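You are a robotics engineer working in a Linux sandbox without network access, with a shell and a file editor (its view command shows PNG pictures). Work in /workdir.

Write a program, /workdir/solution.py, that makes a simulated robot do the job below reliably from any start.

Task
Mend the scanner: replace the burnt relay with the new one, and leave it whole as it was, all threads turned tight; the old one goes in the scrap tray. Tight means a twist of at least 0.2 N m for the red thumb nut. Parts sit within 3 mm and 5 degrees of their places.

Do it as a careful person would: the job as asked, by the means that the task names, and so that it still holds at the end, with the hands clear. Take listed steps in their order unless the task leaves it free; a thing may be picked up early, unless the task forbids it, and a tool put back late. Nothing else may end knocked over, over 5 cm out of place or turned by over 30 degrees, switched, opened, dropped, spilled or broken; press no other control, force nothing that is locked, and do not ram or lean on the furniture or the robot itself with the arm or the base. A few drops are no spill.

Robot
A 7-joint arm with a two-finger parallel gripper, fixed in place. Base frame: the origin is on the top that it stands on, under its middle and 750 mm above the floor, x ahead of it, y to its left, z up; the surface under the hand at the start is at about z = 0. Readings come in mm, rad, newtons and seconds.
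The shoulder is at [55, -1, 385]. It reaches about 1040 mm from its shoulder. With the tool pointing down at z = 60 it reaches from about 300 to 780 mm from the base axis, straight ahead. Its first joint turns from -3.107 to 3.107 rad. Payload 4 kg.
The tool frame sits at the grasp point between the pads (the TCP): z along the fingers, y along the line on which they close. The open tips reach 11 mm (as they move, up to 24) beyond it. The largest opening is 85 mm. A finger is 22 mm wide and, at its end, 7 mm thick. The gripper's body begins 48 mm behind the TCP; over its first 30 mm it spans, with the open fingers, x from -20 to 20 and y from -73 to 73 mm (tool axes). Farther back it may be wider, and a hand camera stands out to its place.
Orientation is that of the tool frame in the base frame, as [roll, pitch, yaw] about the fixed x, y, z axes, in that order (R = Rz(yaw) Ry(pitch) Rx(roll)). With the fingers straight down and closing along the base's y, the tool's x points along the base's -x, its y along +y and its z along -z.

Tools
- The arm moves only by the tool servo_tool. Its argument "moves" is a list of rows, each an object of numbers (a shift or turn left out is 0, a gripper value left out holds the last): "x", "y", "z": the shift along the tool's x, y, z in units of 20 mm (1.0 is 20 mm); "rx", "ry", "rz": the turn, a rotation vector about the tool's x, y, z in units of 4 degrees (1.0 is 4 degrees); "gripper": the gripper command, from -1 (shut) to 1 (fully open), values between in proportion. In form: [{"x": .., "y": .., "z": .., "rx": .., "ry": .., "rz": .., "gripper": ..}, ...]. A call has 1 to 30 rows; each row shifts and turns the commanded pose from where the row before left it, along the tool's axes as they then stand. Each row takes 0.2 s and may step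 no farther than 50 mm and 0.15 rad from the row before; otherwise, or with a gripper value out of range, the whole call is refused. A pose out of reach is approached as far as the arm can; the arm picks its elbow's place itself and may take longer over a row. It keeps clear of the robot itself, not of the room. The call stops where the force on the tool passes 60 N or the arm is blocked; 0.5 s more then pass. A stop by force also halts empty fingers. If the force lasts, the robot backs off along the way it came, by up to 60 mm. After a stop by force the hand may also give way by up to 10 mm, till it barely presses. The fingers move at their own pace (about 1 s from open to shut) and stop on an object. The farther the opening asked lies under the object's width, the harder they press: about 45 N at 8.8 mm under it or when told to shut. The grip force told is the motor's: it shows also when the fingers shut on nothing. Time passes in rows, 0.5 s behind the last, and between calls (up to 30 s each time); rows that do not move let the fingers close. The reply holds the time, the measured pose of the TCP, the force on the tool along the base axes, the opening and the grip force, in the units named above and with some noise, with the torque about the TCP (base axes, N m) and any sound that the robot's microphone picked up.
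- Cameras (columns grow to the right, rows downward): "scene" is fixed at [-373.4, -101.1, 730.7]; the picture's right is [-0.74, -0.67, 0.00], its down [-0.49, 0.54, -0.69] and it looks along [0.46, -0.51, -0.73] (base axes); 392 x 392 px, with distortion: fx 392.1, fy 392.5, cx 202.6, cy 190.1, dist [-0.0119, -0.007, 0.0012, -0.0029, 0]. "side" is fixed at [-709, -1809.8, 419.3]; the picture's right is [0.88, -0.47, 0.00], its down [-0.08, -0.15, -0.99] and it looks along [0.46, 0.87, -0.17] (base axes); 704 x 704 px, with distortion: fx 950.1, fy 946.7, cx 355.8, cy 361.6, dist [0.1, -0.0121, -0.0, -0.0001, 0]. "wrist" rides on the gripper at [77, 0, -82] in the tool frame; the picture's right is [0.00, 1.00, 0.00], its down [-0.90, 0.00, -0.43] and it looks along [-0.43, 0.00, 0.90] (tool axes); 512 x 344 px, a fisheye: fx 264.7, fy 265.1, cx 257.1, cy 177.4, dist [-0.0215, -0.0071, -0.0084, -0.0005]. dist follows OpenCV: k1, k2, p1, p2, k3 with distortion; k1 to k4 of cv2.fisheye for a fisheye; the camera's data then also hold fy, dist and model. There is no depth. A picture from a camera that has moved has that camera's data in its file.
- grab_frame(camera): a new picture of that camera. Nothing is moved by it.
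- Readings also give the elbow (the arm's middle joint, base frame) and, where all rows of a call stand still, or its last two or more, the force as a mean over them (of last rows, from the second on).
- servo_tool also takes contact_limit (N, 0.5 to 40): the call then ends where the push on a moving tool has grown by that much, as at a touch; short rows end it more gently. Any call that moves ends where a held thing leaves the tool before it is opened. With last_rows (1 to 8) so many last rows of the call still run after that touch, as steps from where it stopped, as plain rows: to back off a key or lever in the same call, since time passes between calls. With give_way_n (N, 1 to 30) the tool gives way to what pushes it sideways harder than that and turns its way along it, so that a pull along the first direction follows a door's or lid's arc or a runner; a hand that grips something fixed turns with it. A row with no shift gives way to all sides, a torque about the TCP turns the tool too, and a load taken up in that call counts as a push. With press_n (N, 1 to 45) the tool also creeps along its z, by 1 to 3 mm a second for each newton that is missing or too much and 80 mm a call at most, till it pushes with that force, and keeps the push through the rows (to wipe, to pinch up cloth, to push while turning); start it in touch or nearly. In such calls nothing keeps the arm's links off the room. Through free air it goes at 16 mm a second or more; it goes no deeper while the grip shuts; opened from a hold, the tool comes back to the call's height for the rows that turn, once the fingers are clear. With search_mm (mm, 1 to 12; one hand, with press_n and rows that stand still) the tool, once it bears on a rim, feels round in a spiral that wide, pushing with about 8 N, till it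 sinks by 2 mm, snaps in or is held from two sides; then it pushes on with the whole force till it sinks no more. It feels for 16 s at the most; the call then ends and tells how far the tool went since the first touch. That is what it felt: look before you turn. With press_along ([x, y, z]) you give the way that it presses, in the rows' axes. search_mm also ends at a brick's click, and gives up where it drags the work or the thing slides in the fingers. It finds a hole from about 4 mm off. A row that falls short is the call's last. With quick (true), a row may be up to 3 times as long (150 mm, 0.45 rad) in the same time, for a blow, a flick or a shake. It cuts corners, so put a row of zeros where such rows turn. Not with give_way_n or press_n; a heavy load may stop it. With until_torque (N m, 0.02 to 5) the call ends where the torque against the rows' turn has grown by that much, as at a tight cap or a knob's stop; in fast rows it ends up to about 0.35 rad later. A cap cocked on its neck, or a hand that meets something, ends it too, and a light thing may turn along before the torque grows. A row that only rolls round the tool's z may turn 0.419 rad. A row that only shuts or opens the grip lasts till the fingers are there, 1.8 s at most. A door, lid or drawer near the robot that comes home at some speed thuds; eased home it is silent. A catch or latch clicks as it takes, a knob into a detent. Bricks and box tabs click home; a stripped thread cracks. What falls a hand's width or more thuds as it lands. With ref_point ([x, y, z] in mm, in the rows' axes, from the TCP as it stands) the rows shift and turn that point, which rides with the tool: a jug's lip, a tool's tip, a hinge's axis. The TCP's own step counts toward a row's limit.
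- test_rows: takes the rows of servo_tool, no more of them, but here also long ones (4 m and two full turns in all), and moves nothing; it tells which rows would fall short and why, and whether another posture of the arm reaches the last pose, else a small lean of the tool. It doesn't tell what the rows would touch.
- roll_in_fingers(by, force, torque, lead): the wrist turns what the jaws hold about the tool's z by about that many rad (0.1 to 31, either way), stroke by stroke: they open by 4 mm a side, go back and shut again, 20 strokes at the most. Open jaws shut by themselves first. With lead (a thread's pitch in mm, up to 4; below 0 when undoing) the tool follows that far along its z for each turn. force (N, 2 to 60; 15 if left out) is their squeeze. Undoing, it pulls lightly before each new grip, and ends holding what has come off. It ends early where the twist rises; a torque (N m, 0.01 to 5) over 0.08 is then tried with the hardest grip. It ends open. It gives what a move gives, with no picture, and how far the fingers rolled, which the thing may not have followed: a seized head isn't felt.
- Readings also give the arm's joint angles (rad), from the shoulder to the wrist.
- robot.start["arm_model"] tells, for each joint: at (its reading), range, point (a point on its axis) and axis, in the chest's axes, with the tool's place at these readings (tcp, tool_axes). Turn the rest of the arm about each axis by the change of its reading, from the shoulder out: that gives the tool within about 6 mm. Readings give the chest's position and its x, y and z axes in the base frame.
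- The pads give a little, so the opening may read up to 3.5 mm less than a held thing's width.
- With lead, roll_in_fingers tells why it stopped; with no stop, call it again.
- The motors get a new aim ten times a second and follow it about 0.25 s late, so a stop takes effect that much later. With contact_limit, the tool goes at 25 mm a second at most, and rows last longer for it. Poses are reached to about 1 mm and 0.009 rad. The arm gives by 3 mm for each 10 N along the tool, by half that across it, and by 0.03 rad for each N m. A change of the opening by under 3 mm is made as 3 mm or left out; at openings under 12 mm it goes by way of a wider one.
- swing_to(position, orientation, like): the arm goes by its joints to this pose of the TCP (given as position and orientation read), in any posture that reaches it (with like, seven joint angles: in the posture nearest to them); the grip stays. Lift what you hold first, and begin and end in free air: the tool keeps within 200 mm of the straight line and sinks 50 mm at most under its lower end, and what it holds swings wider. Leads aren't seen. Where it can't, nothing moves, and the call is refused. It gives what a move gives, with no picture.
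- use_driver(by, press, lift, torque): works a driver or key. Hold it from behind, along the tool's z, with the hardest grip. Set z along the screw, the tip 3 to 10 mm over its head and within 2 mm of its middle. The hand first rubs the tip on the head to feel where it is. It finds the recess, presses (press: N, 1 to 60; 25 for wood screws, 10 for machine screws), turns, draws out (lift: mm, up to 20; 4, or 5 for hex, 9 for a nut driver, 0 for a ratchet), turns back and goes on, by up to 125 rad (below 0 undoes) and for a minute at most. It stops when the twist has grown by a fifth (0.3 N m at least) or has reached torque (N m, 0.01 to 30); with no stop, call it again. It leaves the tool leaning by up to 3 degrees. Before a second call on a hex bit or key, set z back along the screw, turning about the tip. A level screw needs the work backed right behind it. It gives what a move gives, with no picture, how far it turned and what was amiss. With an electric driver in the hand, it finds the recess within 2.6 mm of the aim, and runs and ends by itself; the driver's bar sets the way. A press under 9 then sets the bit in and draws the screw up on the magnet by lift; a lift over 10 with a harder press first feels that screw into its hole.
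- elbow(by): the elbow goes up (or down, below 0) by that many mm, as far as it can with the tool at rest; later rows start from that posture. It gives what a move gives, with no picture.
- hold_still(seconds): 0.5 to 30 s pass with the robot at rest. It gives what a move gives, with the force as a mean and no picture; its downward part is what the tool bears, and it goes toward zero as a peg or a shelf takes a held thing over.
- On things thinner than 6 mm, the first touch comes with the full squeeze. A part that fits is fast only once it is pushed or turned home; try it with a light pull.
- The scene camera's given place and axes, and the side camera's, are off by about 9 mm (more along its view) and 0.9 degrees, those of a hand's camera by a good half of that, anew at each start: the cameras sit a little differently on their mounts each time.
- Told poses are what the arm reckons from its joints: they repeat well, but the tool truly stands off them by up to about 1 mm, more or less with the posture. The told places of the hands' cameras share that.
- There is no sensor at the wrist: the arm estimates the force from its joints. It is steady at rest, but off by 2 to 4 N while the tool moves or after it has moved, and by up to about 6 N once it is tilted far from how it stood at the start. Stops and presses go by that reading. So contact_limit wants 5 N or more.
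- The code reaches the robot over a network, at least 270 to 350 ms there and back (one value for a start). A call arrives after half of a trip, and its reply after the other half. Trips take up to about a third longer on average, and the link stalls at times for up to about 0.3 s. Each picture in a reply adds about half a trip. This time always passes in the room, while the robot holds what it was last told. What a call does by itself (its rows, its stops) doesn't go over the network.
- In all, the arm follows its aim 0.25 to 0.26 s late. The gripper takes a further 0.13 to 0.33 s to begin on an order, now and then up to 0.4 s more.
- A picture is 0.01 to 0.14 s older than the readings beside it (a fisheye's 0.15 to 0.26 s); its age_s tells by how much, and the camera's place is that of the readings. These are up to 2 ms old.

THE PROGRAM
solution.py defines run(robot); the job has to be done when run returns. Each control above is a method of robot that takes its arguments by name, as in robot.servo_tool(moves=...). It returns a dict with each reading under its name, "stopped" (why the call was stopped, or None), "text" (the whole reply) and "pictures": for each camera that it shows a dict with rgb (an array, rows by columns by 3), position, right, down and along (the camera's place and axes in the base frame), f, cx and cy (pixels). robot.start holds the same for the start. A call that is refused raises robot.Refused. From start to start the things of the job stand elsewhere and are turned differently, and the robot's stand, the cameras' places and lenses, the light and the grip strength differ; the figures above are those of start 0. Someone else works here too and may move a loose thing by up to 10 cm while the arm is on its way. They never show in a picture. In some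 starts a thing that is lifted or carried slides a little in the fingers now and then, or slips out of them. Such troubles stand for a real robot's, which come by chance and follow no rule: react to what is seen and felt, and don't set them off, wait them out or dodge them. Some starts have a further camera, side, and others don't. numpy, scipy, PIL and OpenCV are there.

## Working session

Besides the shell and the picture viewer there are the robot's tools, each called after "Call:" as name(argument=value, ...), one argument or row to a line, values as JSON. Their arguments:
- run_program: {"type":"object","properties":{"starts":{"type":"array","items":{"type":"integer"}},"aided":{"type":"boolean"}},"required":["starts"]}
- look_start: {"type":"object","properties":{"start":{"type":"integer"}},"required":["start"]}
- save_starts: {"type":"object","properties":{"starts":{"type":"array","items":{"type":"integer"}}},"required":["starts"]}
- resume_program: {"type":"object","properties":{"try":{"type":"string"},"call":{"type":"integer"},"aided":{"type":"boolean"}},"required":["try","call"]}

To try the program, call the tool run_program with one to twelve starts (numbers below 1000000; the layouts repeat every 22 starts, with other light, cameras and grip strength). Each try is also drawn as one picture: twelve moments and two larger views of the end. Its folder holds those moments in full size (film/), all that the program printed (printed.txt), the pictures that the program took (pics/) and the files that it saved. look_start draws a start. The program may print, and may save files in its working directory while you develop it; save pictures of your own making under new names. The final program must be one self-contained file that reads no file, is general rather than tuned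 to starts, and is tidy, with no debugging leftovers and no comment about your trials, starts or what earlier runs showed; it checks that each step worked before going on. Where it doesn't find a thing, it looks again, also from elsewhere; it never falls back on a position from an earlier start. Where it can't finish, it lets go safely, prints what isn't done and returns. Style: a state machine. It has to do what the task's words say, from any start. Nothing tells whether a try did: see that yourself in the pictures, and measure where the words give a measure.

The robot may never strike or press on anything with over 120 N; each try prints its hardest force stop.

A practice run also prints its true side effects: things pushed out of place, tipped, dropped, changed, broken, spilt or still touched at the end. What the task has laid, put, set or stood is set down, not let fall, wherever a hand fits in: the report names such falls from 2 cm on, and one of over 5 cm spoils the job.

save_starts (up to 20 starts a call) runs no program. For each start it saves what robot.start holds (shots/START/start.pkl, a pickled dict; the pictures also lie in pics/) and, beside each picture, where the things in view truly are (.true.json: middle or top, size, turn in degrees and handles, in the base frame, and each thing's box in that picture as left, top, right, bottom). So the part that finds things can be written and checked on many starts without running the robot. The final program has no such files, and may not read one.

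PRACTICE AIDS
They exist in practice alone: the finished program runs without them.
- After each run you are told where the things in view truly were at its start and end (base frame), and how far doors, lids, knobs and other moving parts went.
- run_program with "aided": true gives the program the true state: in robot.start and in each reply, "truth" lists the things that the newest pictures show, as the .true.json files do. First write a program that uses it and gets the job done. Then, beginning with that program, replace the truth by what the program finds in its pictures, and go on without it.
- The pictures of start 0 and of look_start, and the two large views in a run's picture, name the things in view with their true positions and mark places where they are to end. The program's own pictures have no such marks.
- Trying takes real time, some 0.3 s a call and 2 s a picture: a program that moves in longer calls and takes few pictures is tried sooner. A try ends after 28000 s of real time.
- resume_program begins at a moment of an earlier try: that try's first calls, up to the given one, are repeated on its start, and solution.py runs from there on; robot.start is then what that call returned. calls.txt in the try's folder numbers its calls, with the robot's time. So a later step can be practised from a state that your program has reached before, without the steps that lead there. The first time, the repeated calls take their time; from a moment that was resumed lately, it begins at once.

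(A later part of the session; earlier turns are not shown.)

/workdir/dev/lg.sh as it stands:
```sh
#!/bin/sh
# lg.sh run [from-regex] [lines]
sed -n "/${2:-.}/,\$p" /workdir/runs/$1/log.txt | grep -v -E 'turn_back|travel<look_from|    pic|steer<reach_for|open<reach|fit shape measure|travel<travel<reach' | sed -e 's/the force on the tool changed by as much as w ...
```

Call:
run_program(
  starts=[1,2,3,4,5,6,7,8,9,10,11,12],
)

```text
start 1: the program ran to its end; ended at 1178 s after 480 calls; force stops 0; side effects: none; picture: runs/016_start1/film.png
truly, at the start (base frame, mm): relay scanner middle [70.0, 316.0, 54.0], turned 29.0 degrees; orange hold-down bar middle [70.0, 316.0, 63.0], turned 29.0 degrees; driver board middle [70.0, 316.0, 81.0], turned 29.0 degrees; shield plate middle [70.0, 316.0, 101.0], turned 29.0 degrees; blue relay middle [22.0, 290.0, 39.0], turned 29.0 degrees; blue relay middle [54.0, 307.0, 39.0], turned 29.0 degrees; new relay middle [228.0, 758.0, 8.0], turned -151.0 degrees; blue relay middle [117.0, 342.0, 39.0], turned 29.0 degrees; red thumb nut middle [-8.0, 274.0, 103.0], turned 29.0 degrees; red thumb nut middle [147.0, 358.0, 103.0], turned 29.0 degrees; burnt relay middle [85.0, 325.0, 39.0], turned 29.0 degrees; scrap tray top [2.0, 546.0, 4.0], turned -75.0 degrees; scanner leaflet middle [-181.0, 563.0, 133.0], turned 90.0 degrees; scrap tray middle [2.0, 546.0, 15.0], turned -75.0 degrees; relay holder middle [150.0, 564.0, 8.0], turned 72.0 degrees
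truly, at the end (base frame, mm): relay scanner middle [70.0, 316.0, 54.0], turned 29.0 degrees; orange hold-down bar middle [70.0, 316.0, 63.0], turned 28.0 degrees; driver board middle [70.0, 317.0, 81.0], turned 29.0 degrees; shield plate middle [70.0, 317.0, 101.0], turned 29.0 degrees; blue relay middle [22.0, 290.0, 39.0], turned 29.0 degrees; blue relay middle [54.0, 308.0, 39.0], turned 29.0 degrees; new relay middle [85.0, 325.0, 39.0], turned 29.0 degrees; blue relay middle [117.0, 342.0, 39.0], turned 29.0 degrees; red thumb nut middle [-8.0, 274.0, 103.0], turned 164.0 degrees; red thumb nut middle [147.0, 358.0, 103.0], turned 64.0 degrees; burnt relay middle [4.0, 547.0, 20.0], turned 96.0 degrees; scrap tray top [2.0, 546.0, 4.0], turned -75.0 degrees; scrap tray middle [2.0, 546.0, 15.0], turned -75.0 degrees; relay holder middle [150.0, 564.0, 8.0], turned 72.0 degrees; scanner leaflet middle [-181.0, 563.0, 133.0], turned 90.0 degrees
Done: the new relay is in, the scanner is closed and the burnt relay is in the scrap tray.

start 2: the program ran to its end; ended at 976 s after 432 calls; force stops 0; side effects: none; picture: runs/016_start2/film.png
truly, at the start (base frame, mm): relay scanner middle [395.0, 295.0, 54.0], turned 34.0 degrees; orange hold-down bar middle [395.0, 295.0, 63.0], turned 34.0 degrees; driver board middle [395.0, 295.0, 81.0], turned 34.0 degrees; shield plate middle [396.0, 295.0, 101.0], turned 34.0 degrees; blue relay middle [351.0, 265.0, 39.0], turned 34.0 degrees; blue relay middle [380.0, 285.0, 39.0], turned 34.0 degrees; new relay middle [602.0, 211.0, 8.0], turned 76.0 degrees; blue relay middle [440.0, 325.0, 39.0], turned 34.0 degrees; red thumb nut middle [322.0, 246.0, 103.0], turned 34.0 degrees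; red thumb nut middle [469.0, 343.0, 103.0], turned 34.0 degrees; burnt relay middle [410.0, 305.0, 39.0], turned 34.0 degrees; scrap tray top [569.0, 505.0, 4.0], turned 60.0 degrees; scanner leaflet middle [248.0, 437.0, 133.0], turned 45.0 degrees
truly, at the end (base frame, mm): relay scanner middle [395.0, 294.0, 54.0], turned 34.0 degrees; orange hold-down bar middle [306.0, 180.0, 8.0], turned -46.0 degrees; driver board middle [485.0, 112.0, 10.0], turned 30.0 degrees; shield plate middle [463.0, 192.0, 10.0], turned 30.0 degrees; blue relay middle [351.0, 264.0, 39.0], turned 34.0 degrees; blue relay middle [381.0, 284.0, 39.0], turned 34.0 degrees; new relay middle [408.0, 303.0, 42.0], turned 34.0 degrees; blue relay middle [440.0, 324.0, 39.0], turned 34.0 degrees; red thumb nut middle [573.0, 288.0, 8.0], turned 78.0 degrees; red thumb nut middle [500.0, 415.0, 8.0], turned 81.0 degrees; burnt relay middle [562.0, 498.0, 20.0], turned 44.0 degrees; scrap tray top [569.0, 505.0, 4.0], turned 60.0 degrees; scanner leaflet middle [248.0, 437.0, 133.0], turned 45.0 degrees; relay holder middle [612.0, 351.0, 8.0], turned 56.0 degrees
park: the second thumb nut slipped out of the fingers
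fetch: the fingers shut to 0 mm on the new relay
check_seat: the new relay is not seen on its seat
mount: the hold-down bar did not go down to its seat
mount: the hold-down bar did not go down to its seat
mount: the hold-down bar did not go down to its seat
mount: the hold-down bar did not go down to its seat
mount: the hold-down bar slipped out of the fingers
fetch: the hand cannot get at the hold-down bar
fetch: the hand cannot get at the hold-down bar
fetch: the hand cannot get at the hold-down bar
fetch: the hand cannot get at the hold-down bar
fetch: the hand cannot get at the hold-down bar
fetch: the hand cannot get at the hold-down bar
Not finished: the shield plate is not in the scanner; the driver board is not in the scanner; the hold-down bar is not in the scanner; the first thumb nut is not in the scanner; the second thumb nut is not in the scanner.

start 3: the program ran to its end; ended at 1035 s after 470 calls; force stops 0; side effects: none; picture: runs/016_start3/film.png
truly, at the start (base frame, mm): relay scanner middle [339.0, -141.0, 54.0], turned 9.0 degrees; orange hold-down bar middle [339.0, -141.0, 63.0], turned 9.0 degrees; driver board middle [339.0, -141.0, 81.0], turned 9.0 degrees; shield plate middle [339.0, -141.0, 101.0], turned 9.0 degrees; blue relay middle [286.0, -150.0, 39.0], turned 9.0 degrees; blue relay middle [322.0, -144.0, 39.0], turned 9.0 degrees; new relay middle [627.0, -268.0, 13.0], turned -34.0 degrees; blue relay middle [393.0, -133.0, 39.0], turned 9.0 degrees; red thumb nut middle [253.0, -155.0, 103.0], turned 9.0 degrees; red thumb nut middle [426.0, -127.0, 103.0], turned 9.0 degrees; burnt relay middle [357.0, -139.0, 39.0], turned 9.0 degrees; scrap tray top [609.0, -68.0, 4.0], turned -111.0 degrees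; scrap tray middle [609.0, -68.0, 15.0], turned -111.0 degrees; scanner leaflet middle [440.0, 128.0, 133.0], turned 0.0 degrees; relay holder middle [605.0, -236.0, 8.0], turned -34.0 degrees
truly, at the end (base frame, mm): relay scanner middle [339.0, -141.0, 54.0], turned 9.0 degrees; orange hold-down bar middle [339.0, -141.0, 63.0], turned 9.0 degrees; driver board middle [340.0, -141.0, 81.0], turned 9.0 degrees; shield plate middle [340.0, -140.0, 101.0], turned 9.0 degrees; blue relay middle [286.0, -149.0, 39.0], turned 9.0 degrees; blue relay middle [322.0, -144.0, 39.0], turned 9.0 degrees; new relay middle [357.0, -139.0, 39.0], turned 9.0 degrees; blue relay middle [393.0, -133.0, 39.0], turned 9.0 degrees; red thumb nut middle [252.0, -155.0, 103.0], turned -27.0 degrees; red thumb nut middle [426.0, -127.0, 103.0], turned 25.0 degrees; burnt relay middle [609.0, -68.0, 20.0], turned -7.0 degrees; scrap tray top [609.0, -68.0, 4.0], turned -111.0 degrees; scanner leaflet middle [440.0, 128.0, 133.0], turned 0.0 degrees; scrap tray middle [609.0, -68.0, 15.0], turned -111.0 degrees; relay holder middle [605.0, -236.0, 8.0], turned -34.0 degrees
Done: the new relay is in, the scanner is closed and the burnt relay is in the scrap tray.

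start 4: the program ran to its end; ended at 1147 s after 499 calls; force stops 0; side effects: none; picture: runs/016_start4/film.png
truly, at the start (base frame, mm): relay scanner middle [368.0, 172.0, 54.0], turned 101.0 degrees; orange hold-down bar middle [368.0, 172.0, 63.0], turned 101.0 degrees; driver board middle [368.0, 172.0, 81.0], turned 101.0 degrees; shield plate middle [368.0, 172.0, 101.0], turned 101.0 degrees; blue relay middle [378.0, 119.0, 39.0], turned 101.0 degrees; blue relay middle [371.0, 154.0, 39.0], turned 101.0 degrees; new relay middle [381.0, 375.0, 8.0], turned -50.0 degrees; blue relay middle [357.0, 225.0, 39.0], turned 101.0 degrees; red thumb nut middle [385.0, 86.0, 103.0], turned 101.0 degrees; red thumb nut middle [350.0, 258.0, 103.0], turned 101.0 degrees; burnt relay middle [364.0, 190.0, 39.0], turned 101.0 degrees; scrap tray top [501.0, 480.0, 4.0], turned -124.0 degrees; scanner leaflet middle [222.0, 469.0, 133.0], turned 47.0 degrees; scrap tray middle [501.0, 480.0, 15.0], turned -124.0 degrees; relay holder middle [480.0, 333.0, 8.0], turned 21.0 degrees
truly, at the end (base frame, mm): relay scanner middle [368.0, 172.0, 54.0], turned 101.0 degrees; orange hold-down bar middle [368.0, 171.0, 63.0], turned 101.0 degrees; driver board middle [368.0, 172.0, 81.0], turned 101.0 degrees; shield plate middle [368.0, 173.0, 101.0], turned 102.0 degrees; blue relay middle [378.0, 119.0, 39.0], turned 101.0 degrees; blue relay middle [371.0, 154.0, 39.0], turned 101.0 degrees; new relay middle [364.0, 190.0, 39.0], turned 101.0 degrees; blue relay middle [357.0, 225.0, 39.0], turned 101.0 degrees; red thumb nut middle [385.0, 86.0, 103.0], turned -11.0 degrees; red thumb nut middle [350.0, 258.0, 103.0], turned 178.0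 degrees; burnt relay middle [501.0, 481.0, 20.0], turned 47.0 degrees; scrap tray top [501.0, 481.0, 4.0], turned -124.0 degrees; relay holder middle [480.0, 333.0, 8.0], turned 21.0 degrees; scanner leaflet middle [222.0, 469.0, 133.0], turned 47.0 degrees; scrap tray middle [501.0, 481.0, 15.0], turned -124.0 degrees
mount: the shield plate did not go down to its seat
Done: the new relay is in, the scanner is closed and the burnt relay is in the scrap tray.

start 5: the program ran to its end; ended at 1110 s after 497 calls; force stops 0; side effects: none; picture: runs/016_start5/film.png
truly, at the start (base frame, mm): relay scanner middle [362.0, -96.0, 54.0], turned -5.0 degrees; orange hold-down bar middle [362.0, -96.0, 63.0], turned -5.0 degrees; driver board middle [362.0, -96.0, 81.0], turned -5.0 degrees; shield plate middle [362.0, -96.0, 101.0], turned -5.0 degrees; blue relay middle [309.0, -91.0, 39.0], turned -5.0 degrees; blue relay middle [344.0, -94.0, 39.0], turned -5.0 degrees; new relay middle [557.0, -61.0, 8.0], turned -109.0 degrees; blue relay middle [416.0, -100.0, 39.0], turned -5.0 degrees; red thumb nut middle [275.0, -89.0, 103.0], turned -5.0 degrees; red thumb nut middle [450.0, -103.0, 103.0], turned -5.0 degrees; burnt relay middle [380.0, -97.0, 39.0], turned -5.0 degrees; scrap tray top [667.0, -26.0, 4.0], turned -2.0 degrees; relay holder middle [658.0, -223.0, 8.0], turned -14.0 degrees
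truly, at the end (base frame, mm): relay scanner middle [362.0, -97.0, 54.0], turned -5.0 degrees; orange hold-down bar middle [363.0, -96.0, 63.0], turned -5.0 degrees; driver board middle [362.0, -96.0, 81.0], turned -5.0 degrees; shield plate middle [363.0, -96.0, 101.0], turned -5.0 degrees; blue relay middle [308.0, -92.0, 39.0], turned -5.0 degrees; blue relay middle [344.0, -95.0, 39.0], turned -5.0 degrees; new relay middle [380.0, -98.0, 39.0], turned -4.0 degrees; blue relay middle [416.0, -101.0, 39.0], turned -5.0 degrees; red thumb nut middle [274.0, -89.0, 103.0], turned -78.0 degrees; red thumb nut middle [450.0, -104.0, 103.0], turned 13.0 degrees; burnt relay middle [667.0, -26.0, 20.0], turned -2.0 degrees; scrap tray top [667.0, -26.0, 4.0], turned -2.0 degrees; scanner leaflet middle [481.0, 175.0, 133.0], turned 1.0 degrees; scrap tray middle [667.0, -26.0, 15.0], turned -2.0 degrees; relay holder middle [658.0, -223.0, 8.0], turned -14.0 degrees
stand_relay: the fingers shut to 0 mm on the new relay
mount: the new relay did not go down to its seat
Done: the new relay is in, the scanner is closed and the burnt relay is in the scrap tray.

start 6: the program ran to its end; ended at 1111 s after 474 calls; force stops 0; side effects: none; picture: runs/016_start6/film.png
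truly, at the start (base frame, mm): relay scanner middle [386.0, 195.0, 54.0], turned 100.0 degrees; orange hold-down bar middle [386.0, 195.0, 63.0], turned 100.0 degrees; driver board middle [386.0, 195.0, 81.0], turned 100.0 degrees; shield plate middle [386.0, 195.0, 101.0], turned 100.0 degrees; blue relay middle [395.0, 141.0, 39.0], turned 100.0 degrees; blue relay middle [389.0, 177.0, 39.0], turned 100.0 degrees; new relay middle [677.0, 298.0, 8.0], turned -108.0 degrees; blue relay middle [377.0, 248.0, 39.0], turned 100.0 degrees; red thumb nut middle [401.0, 108.0, 103.0], turned 100.0 degrees; red thumb nut middle [371.0, 281.0, 103.0], turned 100.0 degrees; burnt relay middle [383.0, 212.0, 39.0], turned 100.0 degrees; scrap tray top [495.0, 390.0, 4.0], turned 129.0 degrees; scrap tray middle [495.0, 390.0, 15.0], turned 129.0 degrees; scanner leaflet middle [234.0, 409.0, 133.0], turned 46.0 degrees
truly, at the end (base frame, mm): relay scanner middle [386.0, 194.0, 54.0], turned 100.0 degrees; orange hold-down bar middle [386.0, 194.0, 63.0], turned 100.0 degrees; driver board middle [386.0, 195.0, 81.0], turned 100.0 degrees; shield plate middle [386.0, 194.0, 101.0], turned 100.0 degrees; blue relay middle [395.0, 141.0, 39.0], turned 100.0 degrees; blue relay middle [389.0, 177.0, 39.0], turned 100.0 degrees; new relay middle [383.0, 212.0, 39.0], turned 100.0 degrees; blue relay middle [377.0, 248.0, 39.0], turned 100.0 degrees; red thumb nut middle [401.0, 108.0, 103.0], turned 90.0 degrees; red thumb nut middle [371.0, 281.0, 103.0], turned 72.0 degrees; burnt relay middle [496.0, 389.0, 20.0], turned 42.0 degrees; scrap tray top [495.0, 390.0, 4.0], turned 129.0 degrees; scanner leaflet middle [234.0, 409.0, 133.0], turned 46.0 degrees; scrap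 tray middle [495.0, 390.0, 15.0], turned 129.0 degrees; relay holder middle [623.0, 482.0, 8.0], turned 9.0 degrees
Done: the new relay is in, the scanner is closed and the burnt relay is in the scrap tray.

start 7: the program ran to its end; ended at 1114 s after 494 calls; force stops 0; side effects: none; picture: runs/016_start7/film.png
truly, at the start (base frame, mm): relay scanner middle [355.0, 116.0, 54.0], turned -14.0 degrees; orange hold-down bar middle [355.0, 116.0, 63.0], turned -14.0 degrees; driver board middle [355.0, 116.0, 81.0], turned -14.0 degrees; shield plate middle [355.0, 116.0, 101.0], turned -14.0 degrees; blue relay middle [302.0, 129.0, 39.0], turned -14.0 degrees; blue relay middle [337.0, 120.0, 39.0], turned -14.0 degrees; new relay middle [619.0, 343.0, 8.0], turned -106.0 degrees; blue relay middle [407.0, 102.0, 39.0], turned -14.0 degrees; red thumb nut middle [270.0, 137.0, 103.0], turned -14.0 degrees; red thumb nut middle [440.0, 94.0, 103.0], turned -14.0 degrees; burnt relay middle [372.0, 111.0, 39.0], turned -14.0 degrees; scrap tray top [433.0, 322.0, 4.0], turned 47.0 degrees; scrap tray middle [433.0, 322.0, 15.0], turned 47.0 degrees; relay holder middle [566.0, 408.0, 8.0], turned 26.0 degrees; scanner leaflet middle [254.0, 430.0, 133.0], turned 46.0 degrees
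truly, at the end (base frame, mm): relay scanner middle [355.0, 116.0, 54.0], turned -14.0 degrees; orange hold-down bar middle [354.0, 116.0, 63.0], turned -14.0 degrees; driver board middle [354.0, 115.0, 81.0], turned -14.0 degrees; shield plate middle [356.0, 115.0, 101.0], turned -14.0 degrees; blue relay middle [302.0, 129.0, 39.0], turned -14.0 degrees; blue relay middle [337.0, 120.0, 39.0], turned -14.0 degrees; new relay middle [372.0, 111.0, 39.0], turned -15.0 degrees; blue relay middle [407.0, 102.0, 39.0], turned -14.0 degrees; red thumb nut middle [270.0, 137.0, 103.0], turned 2.0 degrees; red thumb nut middle [440.0, 94.0, 103.0], turned -15.0 degrees; burnt relay middle [434.0, 322.0, 20.0], turned 41.0 degrees; scrap tray top [433.0, 322.0, 4.0], turned 47.0 degrees; scrap tray middle [433.0, 322.0, 15.0], turned 47.0 degrees; scanner leaflet middle [254.0, 430.0, 133.0], turned 46.0 degrees; relay holder middle [566.0, 408.0, 8.0], turned 26.0 degrees
mount: the driver board did not go down to its seat
Done: the new relay is in, the scanner is closed and the burnt relay is in the scrap tray.

start 8: the program ran to its end; ended at 1124 s after 478 calls; force stops 0; side effects: none; picture: runs/016_start8/film.png
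truly, at the start (base frame, mm): relay scanner middle [401.0, -143.0, 54.0], turned -22.0 degrees; orange hold-down bar middle [401.0, -143.0, 63.0], turned -22.0 degrees; driver board middle [401.0, -143.0, 81.0], turned -22.0 degrees; shield plate middle [401.0, -143.0, 101.0], turned -22.0 degrees; blue relay middle [351.0, -123.0, 39.0], turned -22.0 degrees; blue relay middle [384.0, -137.0, 39.0], turned -22.0 degrees; new relay middle [484.0, -3.0, 8.0], turned -2.0 degrees; blue relay middle [451.0, -164.0, 39.0], turned -22.0 degrees; red thumb nut middle [319.0, -110.0, 103.0], turned -22.0 degrees; red thumb nut middle [482.0, -177.0, 103.0], turned -22.0 degrees; burnt relay middle [417.0, -150.0, 39.0], turned -22.0 degrees; scrap tray top [633.0, -29.0, 4.0], turned -2.0 degrees; scanner leaflet middle [370.0, 163.0, 133.0], turned -1.0 degrees
truly, at the end (base frame, mm): relay scanner middle [401.0, -143.0, 54.0], turned -22.0 degrees; orange hold-down bar middle [400.0, -143.0, 63.0], turned -22.0 degrees; driver board middle [401.0, -143.0, 81.0], turned -22.0 degrees; shield plate middle [402.0, -143.0, 101.0], turned -22.0 degrees; blue relay middle [351.0, -123.0, 39.0], turned -22.0 degrees; blue relay middle [384.0, -137.0, 39.0], turned -22.0 degrees; new relay middle [418.0, -150.0, 39.0], turned -21.0 degrees; blue relay middle [451.0, -164.0, 39.0], turned -22.0 degrees; red thumb nut middle [319.0, -110.0, 103.0], turned -34.0 degrees; red thumb nut middle [482.0, -177.0, 103.0], turned -79.0 degrees; burnt relay middle [633.0, -30.0, 20.0], turned -3.0 degrees; scrap tray top [633.0, -29.0, 4.0], turned -2.0 degrees; scanner leaflet middle [370.0, 163.0, 133.0], turned -1.0 degrees; scrap tray middle [633.0, -29.0, 15.0], turned -2.0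 degrees; relay holder middle [711.0, -155.0, 8.0], turned 6.0 degrees
mount: the driver board did not go down to its seat
Done: the new relay is in, the scanner is closed and the burnt relay is in the scrap tray.

start 9: the program ran to its end; ended at 1175 s after 508 calls; force stops 0; side effects: none; picture: runs/016_start9/film.png
truly, at the start (base frame, mm): relay scanner middle [280.0, 368.0, 54.0], turned -10.0 degrees; orange hold-down bar middle [280.0, 368.0, 63.0], turned -10.0 degrees; driver board middle [280.0, 368.0, 81.0], turned -10.0 degrees; shield plate middle [280.0, 368.0, 101.0], turned -10.0 degrees; blue relay middle [227.0, 377.0, 39.0], turned -10.0 degrees; blue relay middle [262.0, 371.0, 39.0], turned -10.0 degrees; new relay middle [508.0, 443.0, 13.0], turned -56.0 degrees; blue relay middle [333.0, 359.0, 39.0], turned -10.0 degrees; red thumb nut middle [193.0, 383.0, 103.0], turned -10.0 degrees; red thumb nut middle [366.0, 353.0, 103.0], turned -10.0 degrees; burnt relay middle [297.0, 365.0, 39.0], turned -10.0 degrees; scrap tray top [414.0, 573.0, 4.0], turned 52.0 degrees; relay holder middle [474.0, 464.0, 8.0], turned 34.0 degrees; scanner leaflet middle [92.0, 541.0, 133.0], turned 43.0 degrees
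truly, at the end (base frame, mm): relay scanner middle [280.0, 368.0, 54.0], turned -10.0 degrees; orange hold-down bar middle [280.0, 369.0, 63.0], turned -10.0 degrees; driver board middle [280.0, 368.0, 81.0], turned -10.0 degrees; shield plate middle [279.0, 368.0, 101.0], turned -9.0 degrees; blue relay middle [226.0, 377.0, 39.0], turned -10.0 degrees; blue relay middle [262.0, 371.0, 39.0], turned -10.0 degrees; new relay middle [297.0, 365.0, 39.0], turned -10.0 degrees; blue relay middle [333.0, 359.0, 39.0], turned -10.0 degrees; red thumb nut middle [193.0, 383.0, 103.0], turned 32.0 degrees; red thumb nut middle [366.0, 353.0, 103.0], turned -70.0 degrees; burnt relay middle [414.0, 572.0, 20.0], turned 58.0 degrees; scrap tray top [414.0, 573.0, 4.0], turned 52.0 degrees; scanner leaflet middle [92.0, 541.0, 133.0], turned 43.0 degrees; relay holder middle [474.0, 464.0, 8.0], turned 34.0 degrees; scrap tray middle [414.0, 573.0, 15.0], turned 52.0 degrees
mount: the new relay did not go down to its seat
Done: the new relay is in, the scanner is closed and the burnt relay is in the scrap tray.

start 10: the program ran to its end; ended at 1069 s after 455 calls; force stops 0; side effects: none; picture: runs/016_start10/film.png
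truly, at the start (base frame, mm): relay scanner middle [340.0, 82.0, 54.0], turned 69.0 degrees; orange hold-down bar middle [340.0, 82.0, 63.0], turned 69.0 degrees; driver board middle [340.0, 82.0, 81.0], turned 69.0 degrees; shield plate middle [340.0, 82.0, 101.0], turned 69.0 degrees; blue relay middle [321.0, 32.0, 39.0], turned 69.0 degrees; blue relay middle [334.0, 65.0, 39.0], turned 69.0 degrees; new relay middle [516.0, 278.0, 8.0], turned -58.0 degrees; blue relay middle [359.0, 133.0, 39.0], turned 69.0 degrees; red thumb nut middle [309.0, 0.0, 103.0], turned 69.0 degrees; red thumb nut middle [371.0, 165.0, 103.0], turned 69.0 degrees; burnt relay middle [346.0, 99.0, 39.0], turned 69.0 degrees; scrap tray top [556.0, 438.0, 4.0], turned 27.0 degrees; scanner leaflet middle [237.0, 395.0, 133.0], turned 50.0 degrees; scrap tray middle [556.0, 438.0, 15.0], turned 27.0 degrees
truly, at the end (base frame, mm): relay scanner middle [340.0, 82.0, 54.0], turned 69.0 degrees; orange hold-down bar middle [340.0, 82.0, 63.0], turned 69.0 degrees; driver board middle [341.0, 82.0, 81.0], turned 69.0 degrees; shield plate middle [340.0, 82.0, 101.0], turned 69.0 degrees; blue relay middle [321.0, 31.0, 39.0], turned 69.0 degrees; blue relay middle [334.0, 65.0, 39.0], turned 69.0 degrees; new relay middle [347.0, 99.0, 39.0], turned 69.0 degrees; blue relay middle [359.0, 132.0, 39.0], turned 69.0 degrees; red thumb nut middle [309.0, 0.0, 103.0], turned 38.0 degrees; red thumb nut middle [371.0, 164.0, 103.0], turned 78.0 degrees; burnt relay middle [557.0, 437.0, 20.0], turned 41.0 degrees; scrap tray top [556.0, 438.0, 4.0], turned 27.0 degrees; scanner leaflet middle [237.0, 395.0, 133.0], turned 50.0 degrees; relay holder middle [629.0, 260.0, 8.0], turned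 9.0 degrees
Done: the new relay is in, the scanner is closed and the burnt relay is in the scrap tray.

start 11: the program ran to its end; ended at 507 s after 241 calls; force stops 0; side effects: none; picture: runs/016_start11/film.png
truly, at the start (base frame, mm): relay scanner middle [489.0, 167.0, 54.0], turned 61.0 degrees; orange hold-down bar middle [489.0, 167.0, 63.0], turned 61.0 degrees; driver board middle [489.0, 167.0, 81.0], turned 61.0 degrees; shield plate middle [489.0, 167.0, 101.0], turned 61.0 degrees; blue relay middle [463.0, 120.0, 39.0], turned 61.0 degrees; blue relay middle [480.0, 151.0, 39.0], turned 61.0 degrees; new relay middle [565.0, 467.0, 8.0], turned -19.0 degrees; blue relay middle [515.0, 214.0, 39.0], turned 61.0 degrees; red thumb nut middle [446.0, 90.0, 103.0], turned 61.0 degrees; red thumb nut middle [531.0, 244.0, 103.0], turned 61.0 degrees; burnt relay middle [497.0, 183.0, 39.0], turned 61.0 degrees; scrap tray top [449.0, 365.0, 4.0], turned -145.0 degrees
truly, at the end (base frame, mm): relay scanner middle [489.0, 167.0, 54.0], turned 61.0 degrees; orange hold-down bar middle [489.0, 167.0, 63.0], turned 61.0 degrees; driver board middle [489.0, 167.0, 81.0], turned 61.0 degrees; shield plate middle [489.0, 167.0, 101.0], turned 61.0 degrees; blue relay middle [463.0, 120.0, 39.0], turned 61.0 degrees; blue relay middle [480.0, 152.0, 39.0], turned 61.0 degrees; new relay middle [588.0, 302.0, 16.0], turned 90.0 degrees; blue relay middle [515.0, 215.0, 39.0], turned 61.0 degrees; red thumb nut middle [446.0, 90.0, 103.0], turned 61.0 degrees; red thumb nut middle [582.0, 152.0, 8.0], turned 38.0 degrees; burnt relay middle [497.0, 183.0, 39.0], turned 61.0 degrees; scrap tray top [449.0, 365.0, 4.0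], turned -145.0 degrees; relay holder middle [684.0, 319.0, 8.0], turned 56.0 degrees; scrap tray middle [449.0, 365.0, 15.0], turned -145.0 degrees; scanner leaflet middle [253.0, 415.0, 133.0], turned 44.0 degrees
unscrew: the arm fell short of its aim
park: the arm fell short of its aim
park: the arm fell short of its aim
park: the arm fell short of its aim
park: the arm fell short of its aim
park: the arm fell short of its aim
park: the arm fell short of its aim
give_up: the arm fell short of its aim
Not finished: the new relay is not in the scanner; the first thumb nut is not in the scanner; the burnt relay is not in the scrap tray.

start 12: the program ran to its end; ended at 582 s after 219 calls; force stops 0; side effects: none; picture: runs/016_start12/film.png
truly, at the start (base frame, mm): relay scanner middle [417.0, 147.0, 54.0], turned 72.0 degrees; orange hold-down bar middle [417.0, 147.0, 63.0], turned 72.0 degrees; driver board middle [417.0, 147.0, 81.0], turned 72.0 degrees; shield plate middle [417.0, 147.0, 101.0], turned 72.0 degrees; blue relay middle [400.0, 96.0, 39.0], turned 72.0 degrees; blue relay middle [412.0, 130.0, 39.0], turned 72.0 degrees; new relay middle [402.0, 364.0, 8.0], turned 65.0 degrees; blue relay middle [434.0, 199.0, 39.0], turned 72.0 degrees; red thumb nut middle [390.0, 64.0, 103.0], turned 72.0 degrees; red thumb nut middle [445.0, 231.0, 103.0], turned 72.0 degrees; burnt relay middle [423.0, 164.0, 39.0], turned 72.0 degrees; scrap tray top [546.0, 421.0, 4.0], turned 155.0 degrees; scanner leaflet middle [265.0, 448.0, 133.0], turned 45.0 degrees
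truly, at the end (base frame, mm): relay scanner middle [417.0, 147.0, 54.0], turned 72.0 degrees; orange hold-down bar middle [417.0, 147.0, 63.0], turned 72.0 degrees; driver board middle [536.0, 210.0, 10.0], turned 72.0 degrees; shield plate middle [373.0, 324.0, 10.0], turned 45.0 degrees; blue relay middle [400.0, 96.0, 39.0], turned 72.0 degrees; blue relay middle [412.0, 130.0, 39.0], turned 72.0 degrees; new relay middle [612.0, 164.0, 16.0], turned 118.0 degrees; blue relay middle [434.0, 198.0, 39.0], turned 72.0 degrees; red thumb nut middle [500.0, 68.0, 8.0], turned 24.0 degrees; red thumb nut middle [317.0, 196.0, 8.0], turned 149.0 degrees; burnt relay middle [423.0, 164.0, 39.0], turned 72.0 degrees; scrap tray top [546.0, 421.0, 4.0], turned 155.0 degrees; relay holder middle [671.0, 281.0, 8.0], turned 57.0 degrees; scrap tray middle [546.0, 421.0, 15.0], turned 155.0 degrees; scanner leaflet middle [265.0, 448.0, 133.0], turned 45.0 degrees
park: the arm fell short of its aim
park: the arm fell short of its aim
park: the arm fell short of its aim
park: the arm fell short of its aim
park: the arm fell short of its aim
park: the arm fell short of its aim
give_up: the arm fell short of its aim
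Not finished: the new relay is not in the scanner; the shield plate is not in the scanner; the driver board is not in the scanner; the first thumb nut is not in the scanner; the second thumb nut is not in the scanner; the burnt relay is not in the scrap tray.
```

```bash
cd /workdir; for n in 11 12; do echo START $n; grep -n -B7 -m2 '!!' runs/016_start$n/log.txt | sed 's/  */ /g' | cut -c1-290; done; grep -c 'out of reach' runs/016_start*/log.txt
```

```text
START 11
79- 153 look_from<look_closely<find [588.2 300.1 121.6] tw50 ln0.2 F[0.2, -0.6, -0.8] Tz0.01 op42.8 g0.0 q3=1.03 
80- pic 19 look_from<look_closely<find op42.8
81- 157 look_from<look_closely<find [588.6 299.8 121.2] tw-35 ln0.2 F[-0.1, -0.7, -0.2] Tz-0.07 op42.8 g0.1 q3=1.627 out of reach, approached as far as the arm can: row 13 (row 13: joint 7 at its end (1 is at the shoulder); short by 0.0 mm and 0.105 rad)
82- pic 20 look_from<look_closely<find op42.8
83- locate GOOD_RELAY spot<look_closely<find q0.90 at [588.05 301.54 1.38 -0.3 -0.24 -89.91]
84-== unscrew first thumb nut
85- 161 look_from<scanner_views<measure_scanner [586.7 300.8 161.7] tw-35 ln0.3 F[0.9, -0.5, -0.5] Tz-0.17 op42.8 g0.0 q3=1.663 out of reach, approached as far as the arm can: row 4 (row 4: joint 7 at its end (1 is at the shoulder); short by 9.0 mm and 0.017 rad)
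86:!! unscrew: the arm fell short of its aim
--
244- 449 steer<turn_back<unscrew [529.4 242.8 126.5] tw-48 ln0.5 F[0.6, -0.8, -0.7] Tz-0.11 op40.0 g0.0 q3=1.768 
245- 452 stroke<unscrew [529.8 242.7 127. ] tw52 ln0.8 F[4.0, -0.5, 0.7] Tz-0.06 op26.8 g43.2 q3=1.778 
246- 454 feel<draw_up<unscrew [529.6 242.5 130.4] tw52 ln0.6 F[4.3, 0.5, -1.7] Tz-0.13 op26.8 g43.5 q3=1.74 
247- 455 take<unscrew [529.6 242.5 130.7] tw52 ln0.6 F[4.1, 0.3, -1.2] Tz-0.16 op26.8 g43.3 q3=1.74 
248- 456 feel<draw_up<unscrew [529.2 242.6 145.9] tw52 ln0.2 F[0.8, -0.5, -1.9] Tz-0.06 op26.8 g43.5 q3=1.751 
249-== park first thumb nut
250- 461 set_down<leave_on_bench<park [581.2 154.3 146.5] tw-46 ln0.1 F[1.2, -0.5, -1.4] Tz0.04 op26.8 g43.5 q3=1.782 out of reach, approached as far as the arm can: row 16 (row 16: joint 7 at its end (1 is at the shoulder); short by 7.0 mm and 0.122 rad)
251:!! park: the arm fell short of its aim
START 12
232- 530 feel<lower<reach_for [417.3 147.1 102.4] tw49 ln0.1 F[0.5, -1.7, 3.2] Tz0.04 op36.0 g0.1 q3=-1.58 
233- 531 steer<reach_for<lift_off [417.1 145.6 99.4] tw49 ln0.1 F[0.7, -1.2, 3.1] Tz0.05 op36.0 g0.1 q3=-1.573 
234- 532 steer<reach_for<lift_off [417.1 146.8 98.3] tw49 ln0.1 F[0.3, -2.0, 3.1] Tz0.04 op36.0 g0.1 q3=-1.571 
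235- 534 take<lift_off [417.1 146.7 98.3] tw49 ln0.1 F[0.1, -1.9, 4.0] Tz0.0 op21.9 g41.5 q3=-1.571 
236- 536 feel<draw_up<lift_off [417.7 146.9 144. ] tw49 ln0.1 F[0.8, -2.2, -1.9] Tz0.03 op21.9 g41.3 q3=-1.656 
237-== park driver board
238- 540 set_down<leave_on_bench<park [533.2 209.7 157.6] tw50 ln0.1 F[1.4, -1.0, 0.2] Tz-0.01 op21.9 g41.7 q3=-1.88 out of reach, approached as far as the arm can: row 8 (row 8: joint 7 at its end (1 is at the shoulder); short by 21.0 mm and 0.017 rad)
239:!! park: the arm fell short of its aim
240- 542 feel<draw_up<back_off [533.7 209.3 178.2] tw50 ln0.1 F[0.7, 0.0, -1.4] Tz-0.01 op21.9 g41.8 q3=-1.861 
241-== park driver board
242- 543 set_down<leave_on_bench<park [534.7 209.9 178. ] tw50 ln0.1 F[0.5, -0.3, -1.7] Tz0.1 op21.9 g42.2 q3=-1.885 out of reach, approached as far as the arm can: row 1 (row 1: joint 7 at its end (1 is at the shoulder); short by 8.0 mm and 0.0 rad)
243:!! park: the arm fell short of its aim
runs/016_start1/log.txt:0
runs/016_start10/log.txt:0
runs/016_start11/log.txt:97
runs/016_start12/log.txt:8
runs/016_start2/log.txt:0
runs/016_start3/log.txt:0
runs/016_start4/log.txt:0
runs/016_start5/log.txt:0
runs/016_start6/log.txt:0
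runs/016_start7/log.txt:0
runs/016_start8/log.txt:0
runs/016_start9/log.txt:0
```

```bash
cd /workdir; dev/lg.sh 016_start2 '== park second' 14 250; echo ...;  dev/lg.sh 016_start2 '== fetch new' 75 230 | grep -v 'steer<'
```

```text
== park second thumb nut
 363 set_down<leave_on_bench<park [572.3 288. 71.2] tw1 ln0.3 F[-0.6, 0.1, -1.0] Tz-0.14 op15.9 g0.1 q3=-0.377 stopped in row 28: the held thing left the tool; the commanded pose is now the measured one
!! park: the second thumb nut slipped out of the fingers
 365 open<back_off [572.2 288.1 71.1] tw1 ln0.3 F[-0.7, 0.0, -0.9] Tz-0.16 op40.0 g0.0 q3=-0.377 
 366 feel<draw_up<back_off [572.1 288.1 91.3] tw1 ln0.3 F[-1.1, -0.1, 0.1] Tz-0.03 op40.0 g0.0 q3=-0.386 
== search second thumb nut
 370 look_from<look_closely<find [571.5 288.2 106.1] tw50 ln0.2 F[-0.5, 0.2, -0.1] Tz-0.1 op40.0 g0.1 q3=-0.574 
 375 look_from<look_closely<find [572.8 288.2 107.1] tw-50 ln0.1 F[-0.9, 1.6, 0.1] Tz-0.1 op40.0 g0.1 q3=-0.169 
 locate NUT spot<look_closely<find q0.92 at [ 571.74 287.91 0. 0.21 0.23 -154.82]
== lift_off shield plate
 381 look_from<scanner_views<measure_scanner [394.1 294.7 170.9] tw-7 ln0.3 F[0.3, 0.0, 0.3] Tz-0.14 op40.0 g0.0 q3=-0.428 
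 383 reach_for<lift_off [394.3 293.1 170.3] tw-7 ln0.4 F[-1.4, -0.3, -0.1] Tz-0.13 op40.0 g0.0 q3=-0.433 
 fit shape make_sure_of<reach_for<lift_off q0.90 d[-0.26 -0.39 0. 0. 0. 0.05] at [ 393.93 294.62 0. 0. 0. -146.13]
 388 feel<lower<reach_for [393.6 294.7 123.9] tw-8 ln0.1 F[-1.0, -0.1, 0.3] Tz-0.05 op26.1 g0.0 q3=-0.367 
...
== fetch new relay
 509 look_from<look_closely<find [613.6 170.8 123.9] tw-50 ln0.1 F[-0.7, 0.8, 0.1] Tz-0.07 op43.5 g0.1 q3=-0.093 
 514 look_from<look_closely<find [613.5 169.2 122.2] tw50 ln0.4 F[-1.0, -0.4, 0.2] Tz-0.08 op43.5 g0.1 q3=-0.518 
 locate GOOD_RELAY spot<look_closely<find q0.93 at [ 612.57 169.56 2.45 -0.12 -0.54 -119.78]
 518 reach_for<fetch [611.8 170.5 89. ] tw43 ln0.8 F[-0.3, 1.1, 0.7] Tz-0.04 op43.5 g0.0 q3=-0.464 
 fit GOOD_RELAY make_sure_of<reach_for<fetch q0.84 d[-0.34 0.14 0. -0. 0. -0.03] at [ 612.86 169.79 2.45 -0.12 -0.54 -119.81]
 522 feel<lower<reach_for [612.4 169.3 41.6] tw43 ln0.8 F[-0.5, 0.8, 0.9] Tz0.01 op43.5 g0.0 q3=-0.429 
 527 take<fetch [612.7 169.7 37.8] tw43 ln0.7 F[-2.3, 1.6, 0.6] Tz-0.16 op0.0 g38.9 q3=-0.426 
 528 open<take<fetch [612.7 169.6 37.8] tw43 ln0.7 F[-2.3, 1.8, 0.6] Tz-0.13 op41.5 g0.1 q3=-0.426 
!! fetch: the fingers shut to 0 mm on the new relay
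 530 feel<draw_up<back_off [612.8 169.8 57.9] tw43 ln0.7 F[-0.9, 0.2, -1.1] Tz-0.03 op41.5 g0.2 q3=-0.438 
== fetch new relay
 532 look_from<look_closely<find [612.4 169.4 123.6] tw50 ln0.1 F[-1.2, -0.2, 0.9] Tz-0.01 op41.5 g0.1 q3=-0.522 
 537 look_from<look_closely<find [612.9 168.7 123.6] tw-50 ln0.4 F[-1.1, 0.8, 0.8] Tz-0.04 op41.5 g0.1 q3=-0.099 
 locate GOOD_RELAY spot<look_closely<find q0.89 at [681.66 241.71 7.99 51.17 87.14 -48.73]
 542 look_from<look_closely<find [657.1 302.7 87.4] tw-30 ln0.4 F[-1.7, -0.8, -0.3] Tz-0.07 op41.5 g0.0 q3=-0.19 
 545 look_from<look_closely<find [662.4 124.8 88.3] tw-30 ln0.1 F[-1.0, 1.0, 0.4] Tz0.02 op41.5 g0.0 q3=-0.159 
 locate GOOD_RELAY spot<look_closely<find q0.86 at [681.52 241.61 8.34 38.75 87.2 -61.07]
 549 look_from<look_closely<find [677.3 222.5 107.1] tw-50 ln0.1 F[-1.5, 0.0, 1.0] Tz0.02 op41.5 g0.1 q3=-0.094 
 554 look_from<look_closely<find [678.4 222.9 108.2] tw50 ln0.2 F[-1.8, 1.0, -0.9] Tz-0.11 op41.5 g0.0 q3=-0.463 
 locate GOOD_RELAY spot<look_closely<find q0.87 at [681.45 241.78 8.61 48.57 88.4 -51.16]
 561 look_from<look_closely<find [657.1 302.8 87. ] tw-30 ln0.3 F[-1.4, 1.0, 0.9] Tz-0.14 op41.5 g0.0 q3=-0.187 
 564 look_from<look_closely<find [662.3 124.7 87.9] tw-29 ln0.1 F[-0.8, 0.1, 0.6] Tz-0.02 op41.5 g0.1 q3=-0.162 
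 locate GOOD_RELAY spot<look_closely<find q0.86 at [681.52 241.75 8.53 25.18 87.95 -74.41]
 can_follow stand_relay True
 573 reach_for<stand_relay [676. 212.1 74. ] tw62 ln58.3 F[-0.9, -0.6, -0.5] Tz-0.14 op41.5 g0.1 q3=-1.234 
 fit GOOD_RELAY make_sure_of<reach_for<stand_relay q0.85 d[ 0.02 0.48 0.47 0.31 -0. -0.01] at [681.91 241.2 8.53 25.18 87.95 -74.72]
 576 feel<lower<reach_for [676.8 211.4 28.7] tw62 ln58.3 F[-1.4, -0.4, 0.8] Tz-0.22 op41.5 g0.1 q3=-1.227 
 579 take<stand_relay [676.9 212.4 24.3] tw62 ln57.8 F[-1.5, -1.0, 0.5] Tz-0.17 op28.1 g48.6 q3=-1.223 
 581 feel<draw_up<stand_relay [676. 211.5 44.1] tw62 ln57.7 F[-1.0, -0.6, -0.9] Tz-0.11 op28.1 g47.8 q3=-1.222 
 585 set_down<leave_on_bench<stand_relay [619.4 181.4 75.3] tw42 ln30.1 F[-0.5, 0.9, -0.2] Tz0.04 op28.1 g47.7 q3=-0.368 
 fit GOOD_RELAY measure_in_hand<set_down<leave_on_bench q0.82 d[ 1.16 0.62 0.67 -0.09 -0.05 -0.01] at [ 611.65 167.6 45.71 0.09 0.19 -119.82]
 in hand new relay ok=True q0.82 d[-1.34 0.61 0. ] [ 0.08 -0.05 -0.04] now [ 1.14 0.22 33.54] at [ 611.65 167.6 45.71 0.09 0.19 -119.82]
 589 feel<lower<set_down [619.2 181.1 30.5] tw42 ln30.1 F[-1.7, 0.9, 0.9] Tz-0.03 op28.1 g48.2 q3=-0.354 stopped in row 11: TOUCH row's line, as far along as the tool got
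 591 open<let_go<leave_on_bench [619.4 181.1 30.5] tw42 ln30.1 F[-1.1, 0.8, 0.2] Tz-0.02 op43.5 g0.1 q3=-0.354 
 592 leave_on_bench<stand_relay [619.3 182.1 74.8] tw42 ln30.0 F[-0.9, 1.7, 0.2] Tz-0.01 op43.5 g0.1 q3=-0.354 
 596 look_from<look_closely<find [612.2 167.4 122.1] tw50 ln0.3 F[-0.3, 1.4, 1.1] Tz-0.08 op43.5 g0.1 q3=-0.562 
 600 look_from<look_closely<find [611. 166.7 120.5] tw-50 ln0.2 F[-0.5, 1.6, 0.1] Tz-0.14 op43.5 g0.0 q3=-0.138 
 locate GOOD_RELAY spot<look_closely<find q0.97 at [611.37 168.99 0.88 0.86 0.59 59.19]
== fetch new relay
 604 look_from<look_closely<find [611.7 169.8 122.2] tw-50 ln0.2 F[-0.7, 0.1, -0.1] Tz-0.19 op43.5 g0.0 q3=-0.138 
 608 look_from<look_closely<find [611.9 168.6 121.9] tw50 ln0.3 F[-2.0, 0.9, 1.4] Tz-0.07 op43.5 g0.1 q3=-0.555 
 locate GOOD_RELAY spot<look_closely<find q0.95 at [611.51 168.56 1.05 0.15 0.5 59.32]
 613 reach_for<fetch [611.7 169.2 87.2] tw42 ln0.4 F[-0.9, 0.6, 0.0] Tz-0.01 op43.5 g0.1 q3=-0.496 
 fit GOOD_RELAY make_sure_of<reach_for<fetch q0.87 d[ 0.14 -0.07 -0. -0. 0. -0.23] at [ 611.38 168.47 1.05 -0.15 -0.5 -120.91]
 616 feel<lower<reach_for [611. 168.7 41. ] tw42 ln0.4 F[-1.2, 0.0, -0.5] Tz-0.01 op43.5 g0.0 q3=-0.461 
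 620 take<fetch [612.1 169. 37.4] tw42 ln0.7 F[-0.2, 0.4, -0.4] Tz-0.07 op28.1 g47.7 q3=-0.463 
 621 feel<draw_up<fetch [612.7 168.9 47.7] tw42 ln0.7 F[-1.0, 0.9, 1.0] Tz-0.06 op28.1 g47.5 q3=-0.468 
== mount new relay
 624 look_from<scanner_views<measure_scanner [393.8 295.1 169.3] tw-7 ln0.4 F[-0.3, 0.1, -0.3] Tz-0.22 op28.1 g48.0 q3=-0.421 
 629 look_from<scanner_views<measure_scanner [393.1 294.3 169.7] tw82 ln0.2 F[-1.4, 1.2, 0.4] Tz0.03 op28.1 g47.7 q3=-0.831 
 634 mount [409. 304.4 102. ] tw-7 ln0.4 F[-0.4, 0.0, 0.6] Tz-0.07 op28.1 g47.4 q3=-0.347 
 fit GOOD_RELAY measure_in_hand<mount q0.72 d[-0.54 -0.05 -0. 0.01 0. 0.05] at [ 409.13 304.86 65.65 -0.08 0.3 -145.84]
 in hand new relay ok=True q0.72 d[ 0.54 -0.05 -0. ] [-0.01 0. -0.05] now [ 0.22 -0.1 36.35] at [ 409.13 304.86 65.65 -0.08 0.3 -145.84]
 637 feel<lower<mount [408.3 304.3 75.8] tw-7 ln0.1 F[-1.6, 0.2, 0.8] Tz-0.16 op28.1 g48.5 q3=-0.312 
 648 feel<lower<mount [408.9 304.5 68.6] tw-7 ln0.4 F[-1.5, -0.2, 3.1] Tz-0.27 op28.1 g47.8 q3=-0.305 stopped in row 3: TOUCH row's line, as far along as the tool got
 665 wiggle_in<mount [409.5 304.7 66.2] tw-7 ln0.9 F[-7.5, 0.8, 6.0] Tz-0.01 op28.1 g47.8 q3=-0.304 the tool went since the first touch: [0.5, 0.1, -2.5]
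 fit GOOD_RELAY measure_in_hand<mount q0.62 d[-0.4 0.01 -0. -0.03 -0.17 0.13] at [ 409.38 305.01 29.84 -0.17 -0.96 -145.71]
 in hand new relay ok=True q0.76 d[-1.25 -0.03 3.95] [ 0.06 3.34 -0.08] now [-1.03 -0.13 40.31] at [ 407.93 304.11 25.91 -0.2 2.56 -145.79]
 670 open<let_go<mount [409.4 304.6 66.1] tw-7 ln0.9 F[-1.1, 0.8, 0.3] Tz0.0 op43.5 g0.0 q3=-0.304 
 672 check_seat [414.6 304.4 94.9] tw-7 ln0.3 F[0.3, 1.4, 1.0] Tz-0.01 op43.5 g0.0 q3=-0.323 
 674 look_from<scanner_views<measure_scanner [392.9 294.3 170.3] tw-8 ln0.2 F[-0.9, 1.3, 0.6] Tz-0.11 op43.5 g0.1 q3=-0.391 
 678 look_from<scanner_views<measure_scanner [394.5 294.3 170.6] tw83 ln0.4 F[-0.4, 0.4, 1.0] Tz0.05 op43.5 g0.0 q3=-0.799 
 fit GOOD_RELAY height_over_seat<check_seat q0.49 d[1.42 0.06 4.54 0. 0. 0.08] at [ 407.59 303.51 28.04 0. 0. -145.98]
 fit GOOD_RELAY height_over_seat<check_seat q0.49 d[1.41 0.03 1.69 0. 0. 0.09] at [ 407.58 303.54 28.19 0. 0. -145.98]
 fit GOOD_RELAY height_over_seat<check_seat q0.49 d[ 1.36 0.01 -1.05 0. 0. 0.11] at [ 407.62 303.58 28.45 0. 0. -145.96]
!! check_seat: the new relay is not seen on its seat
```

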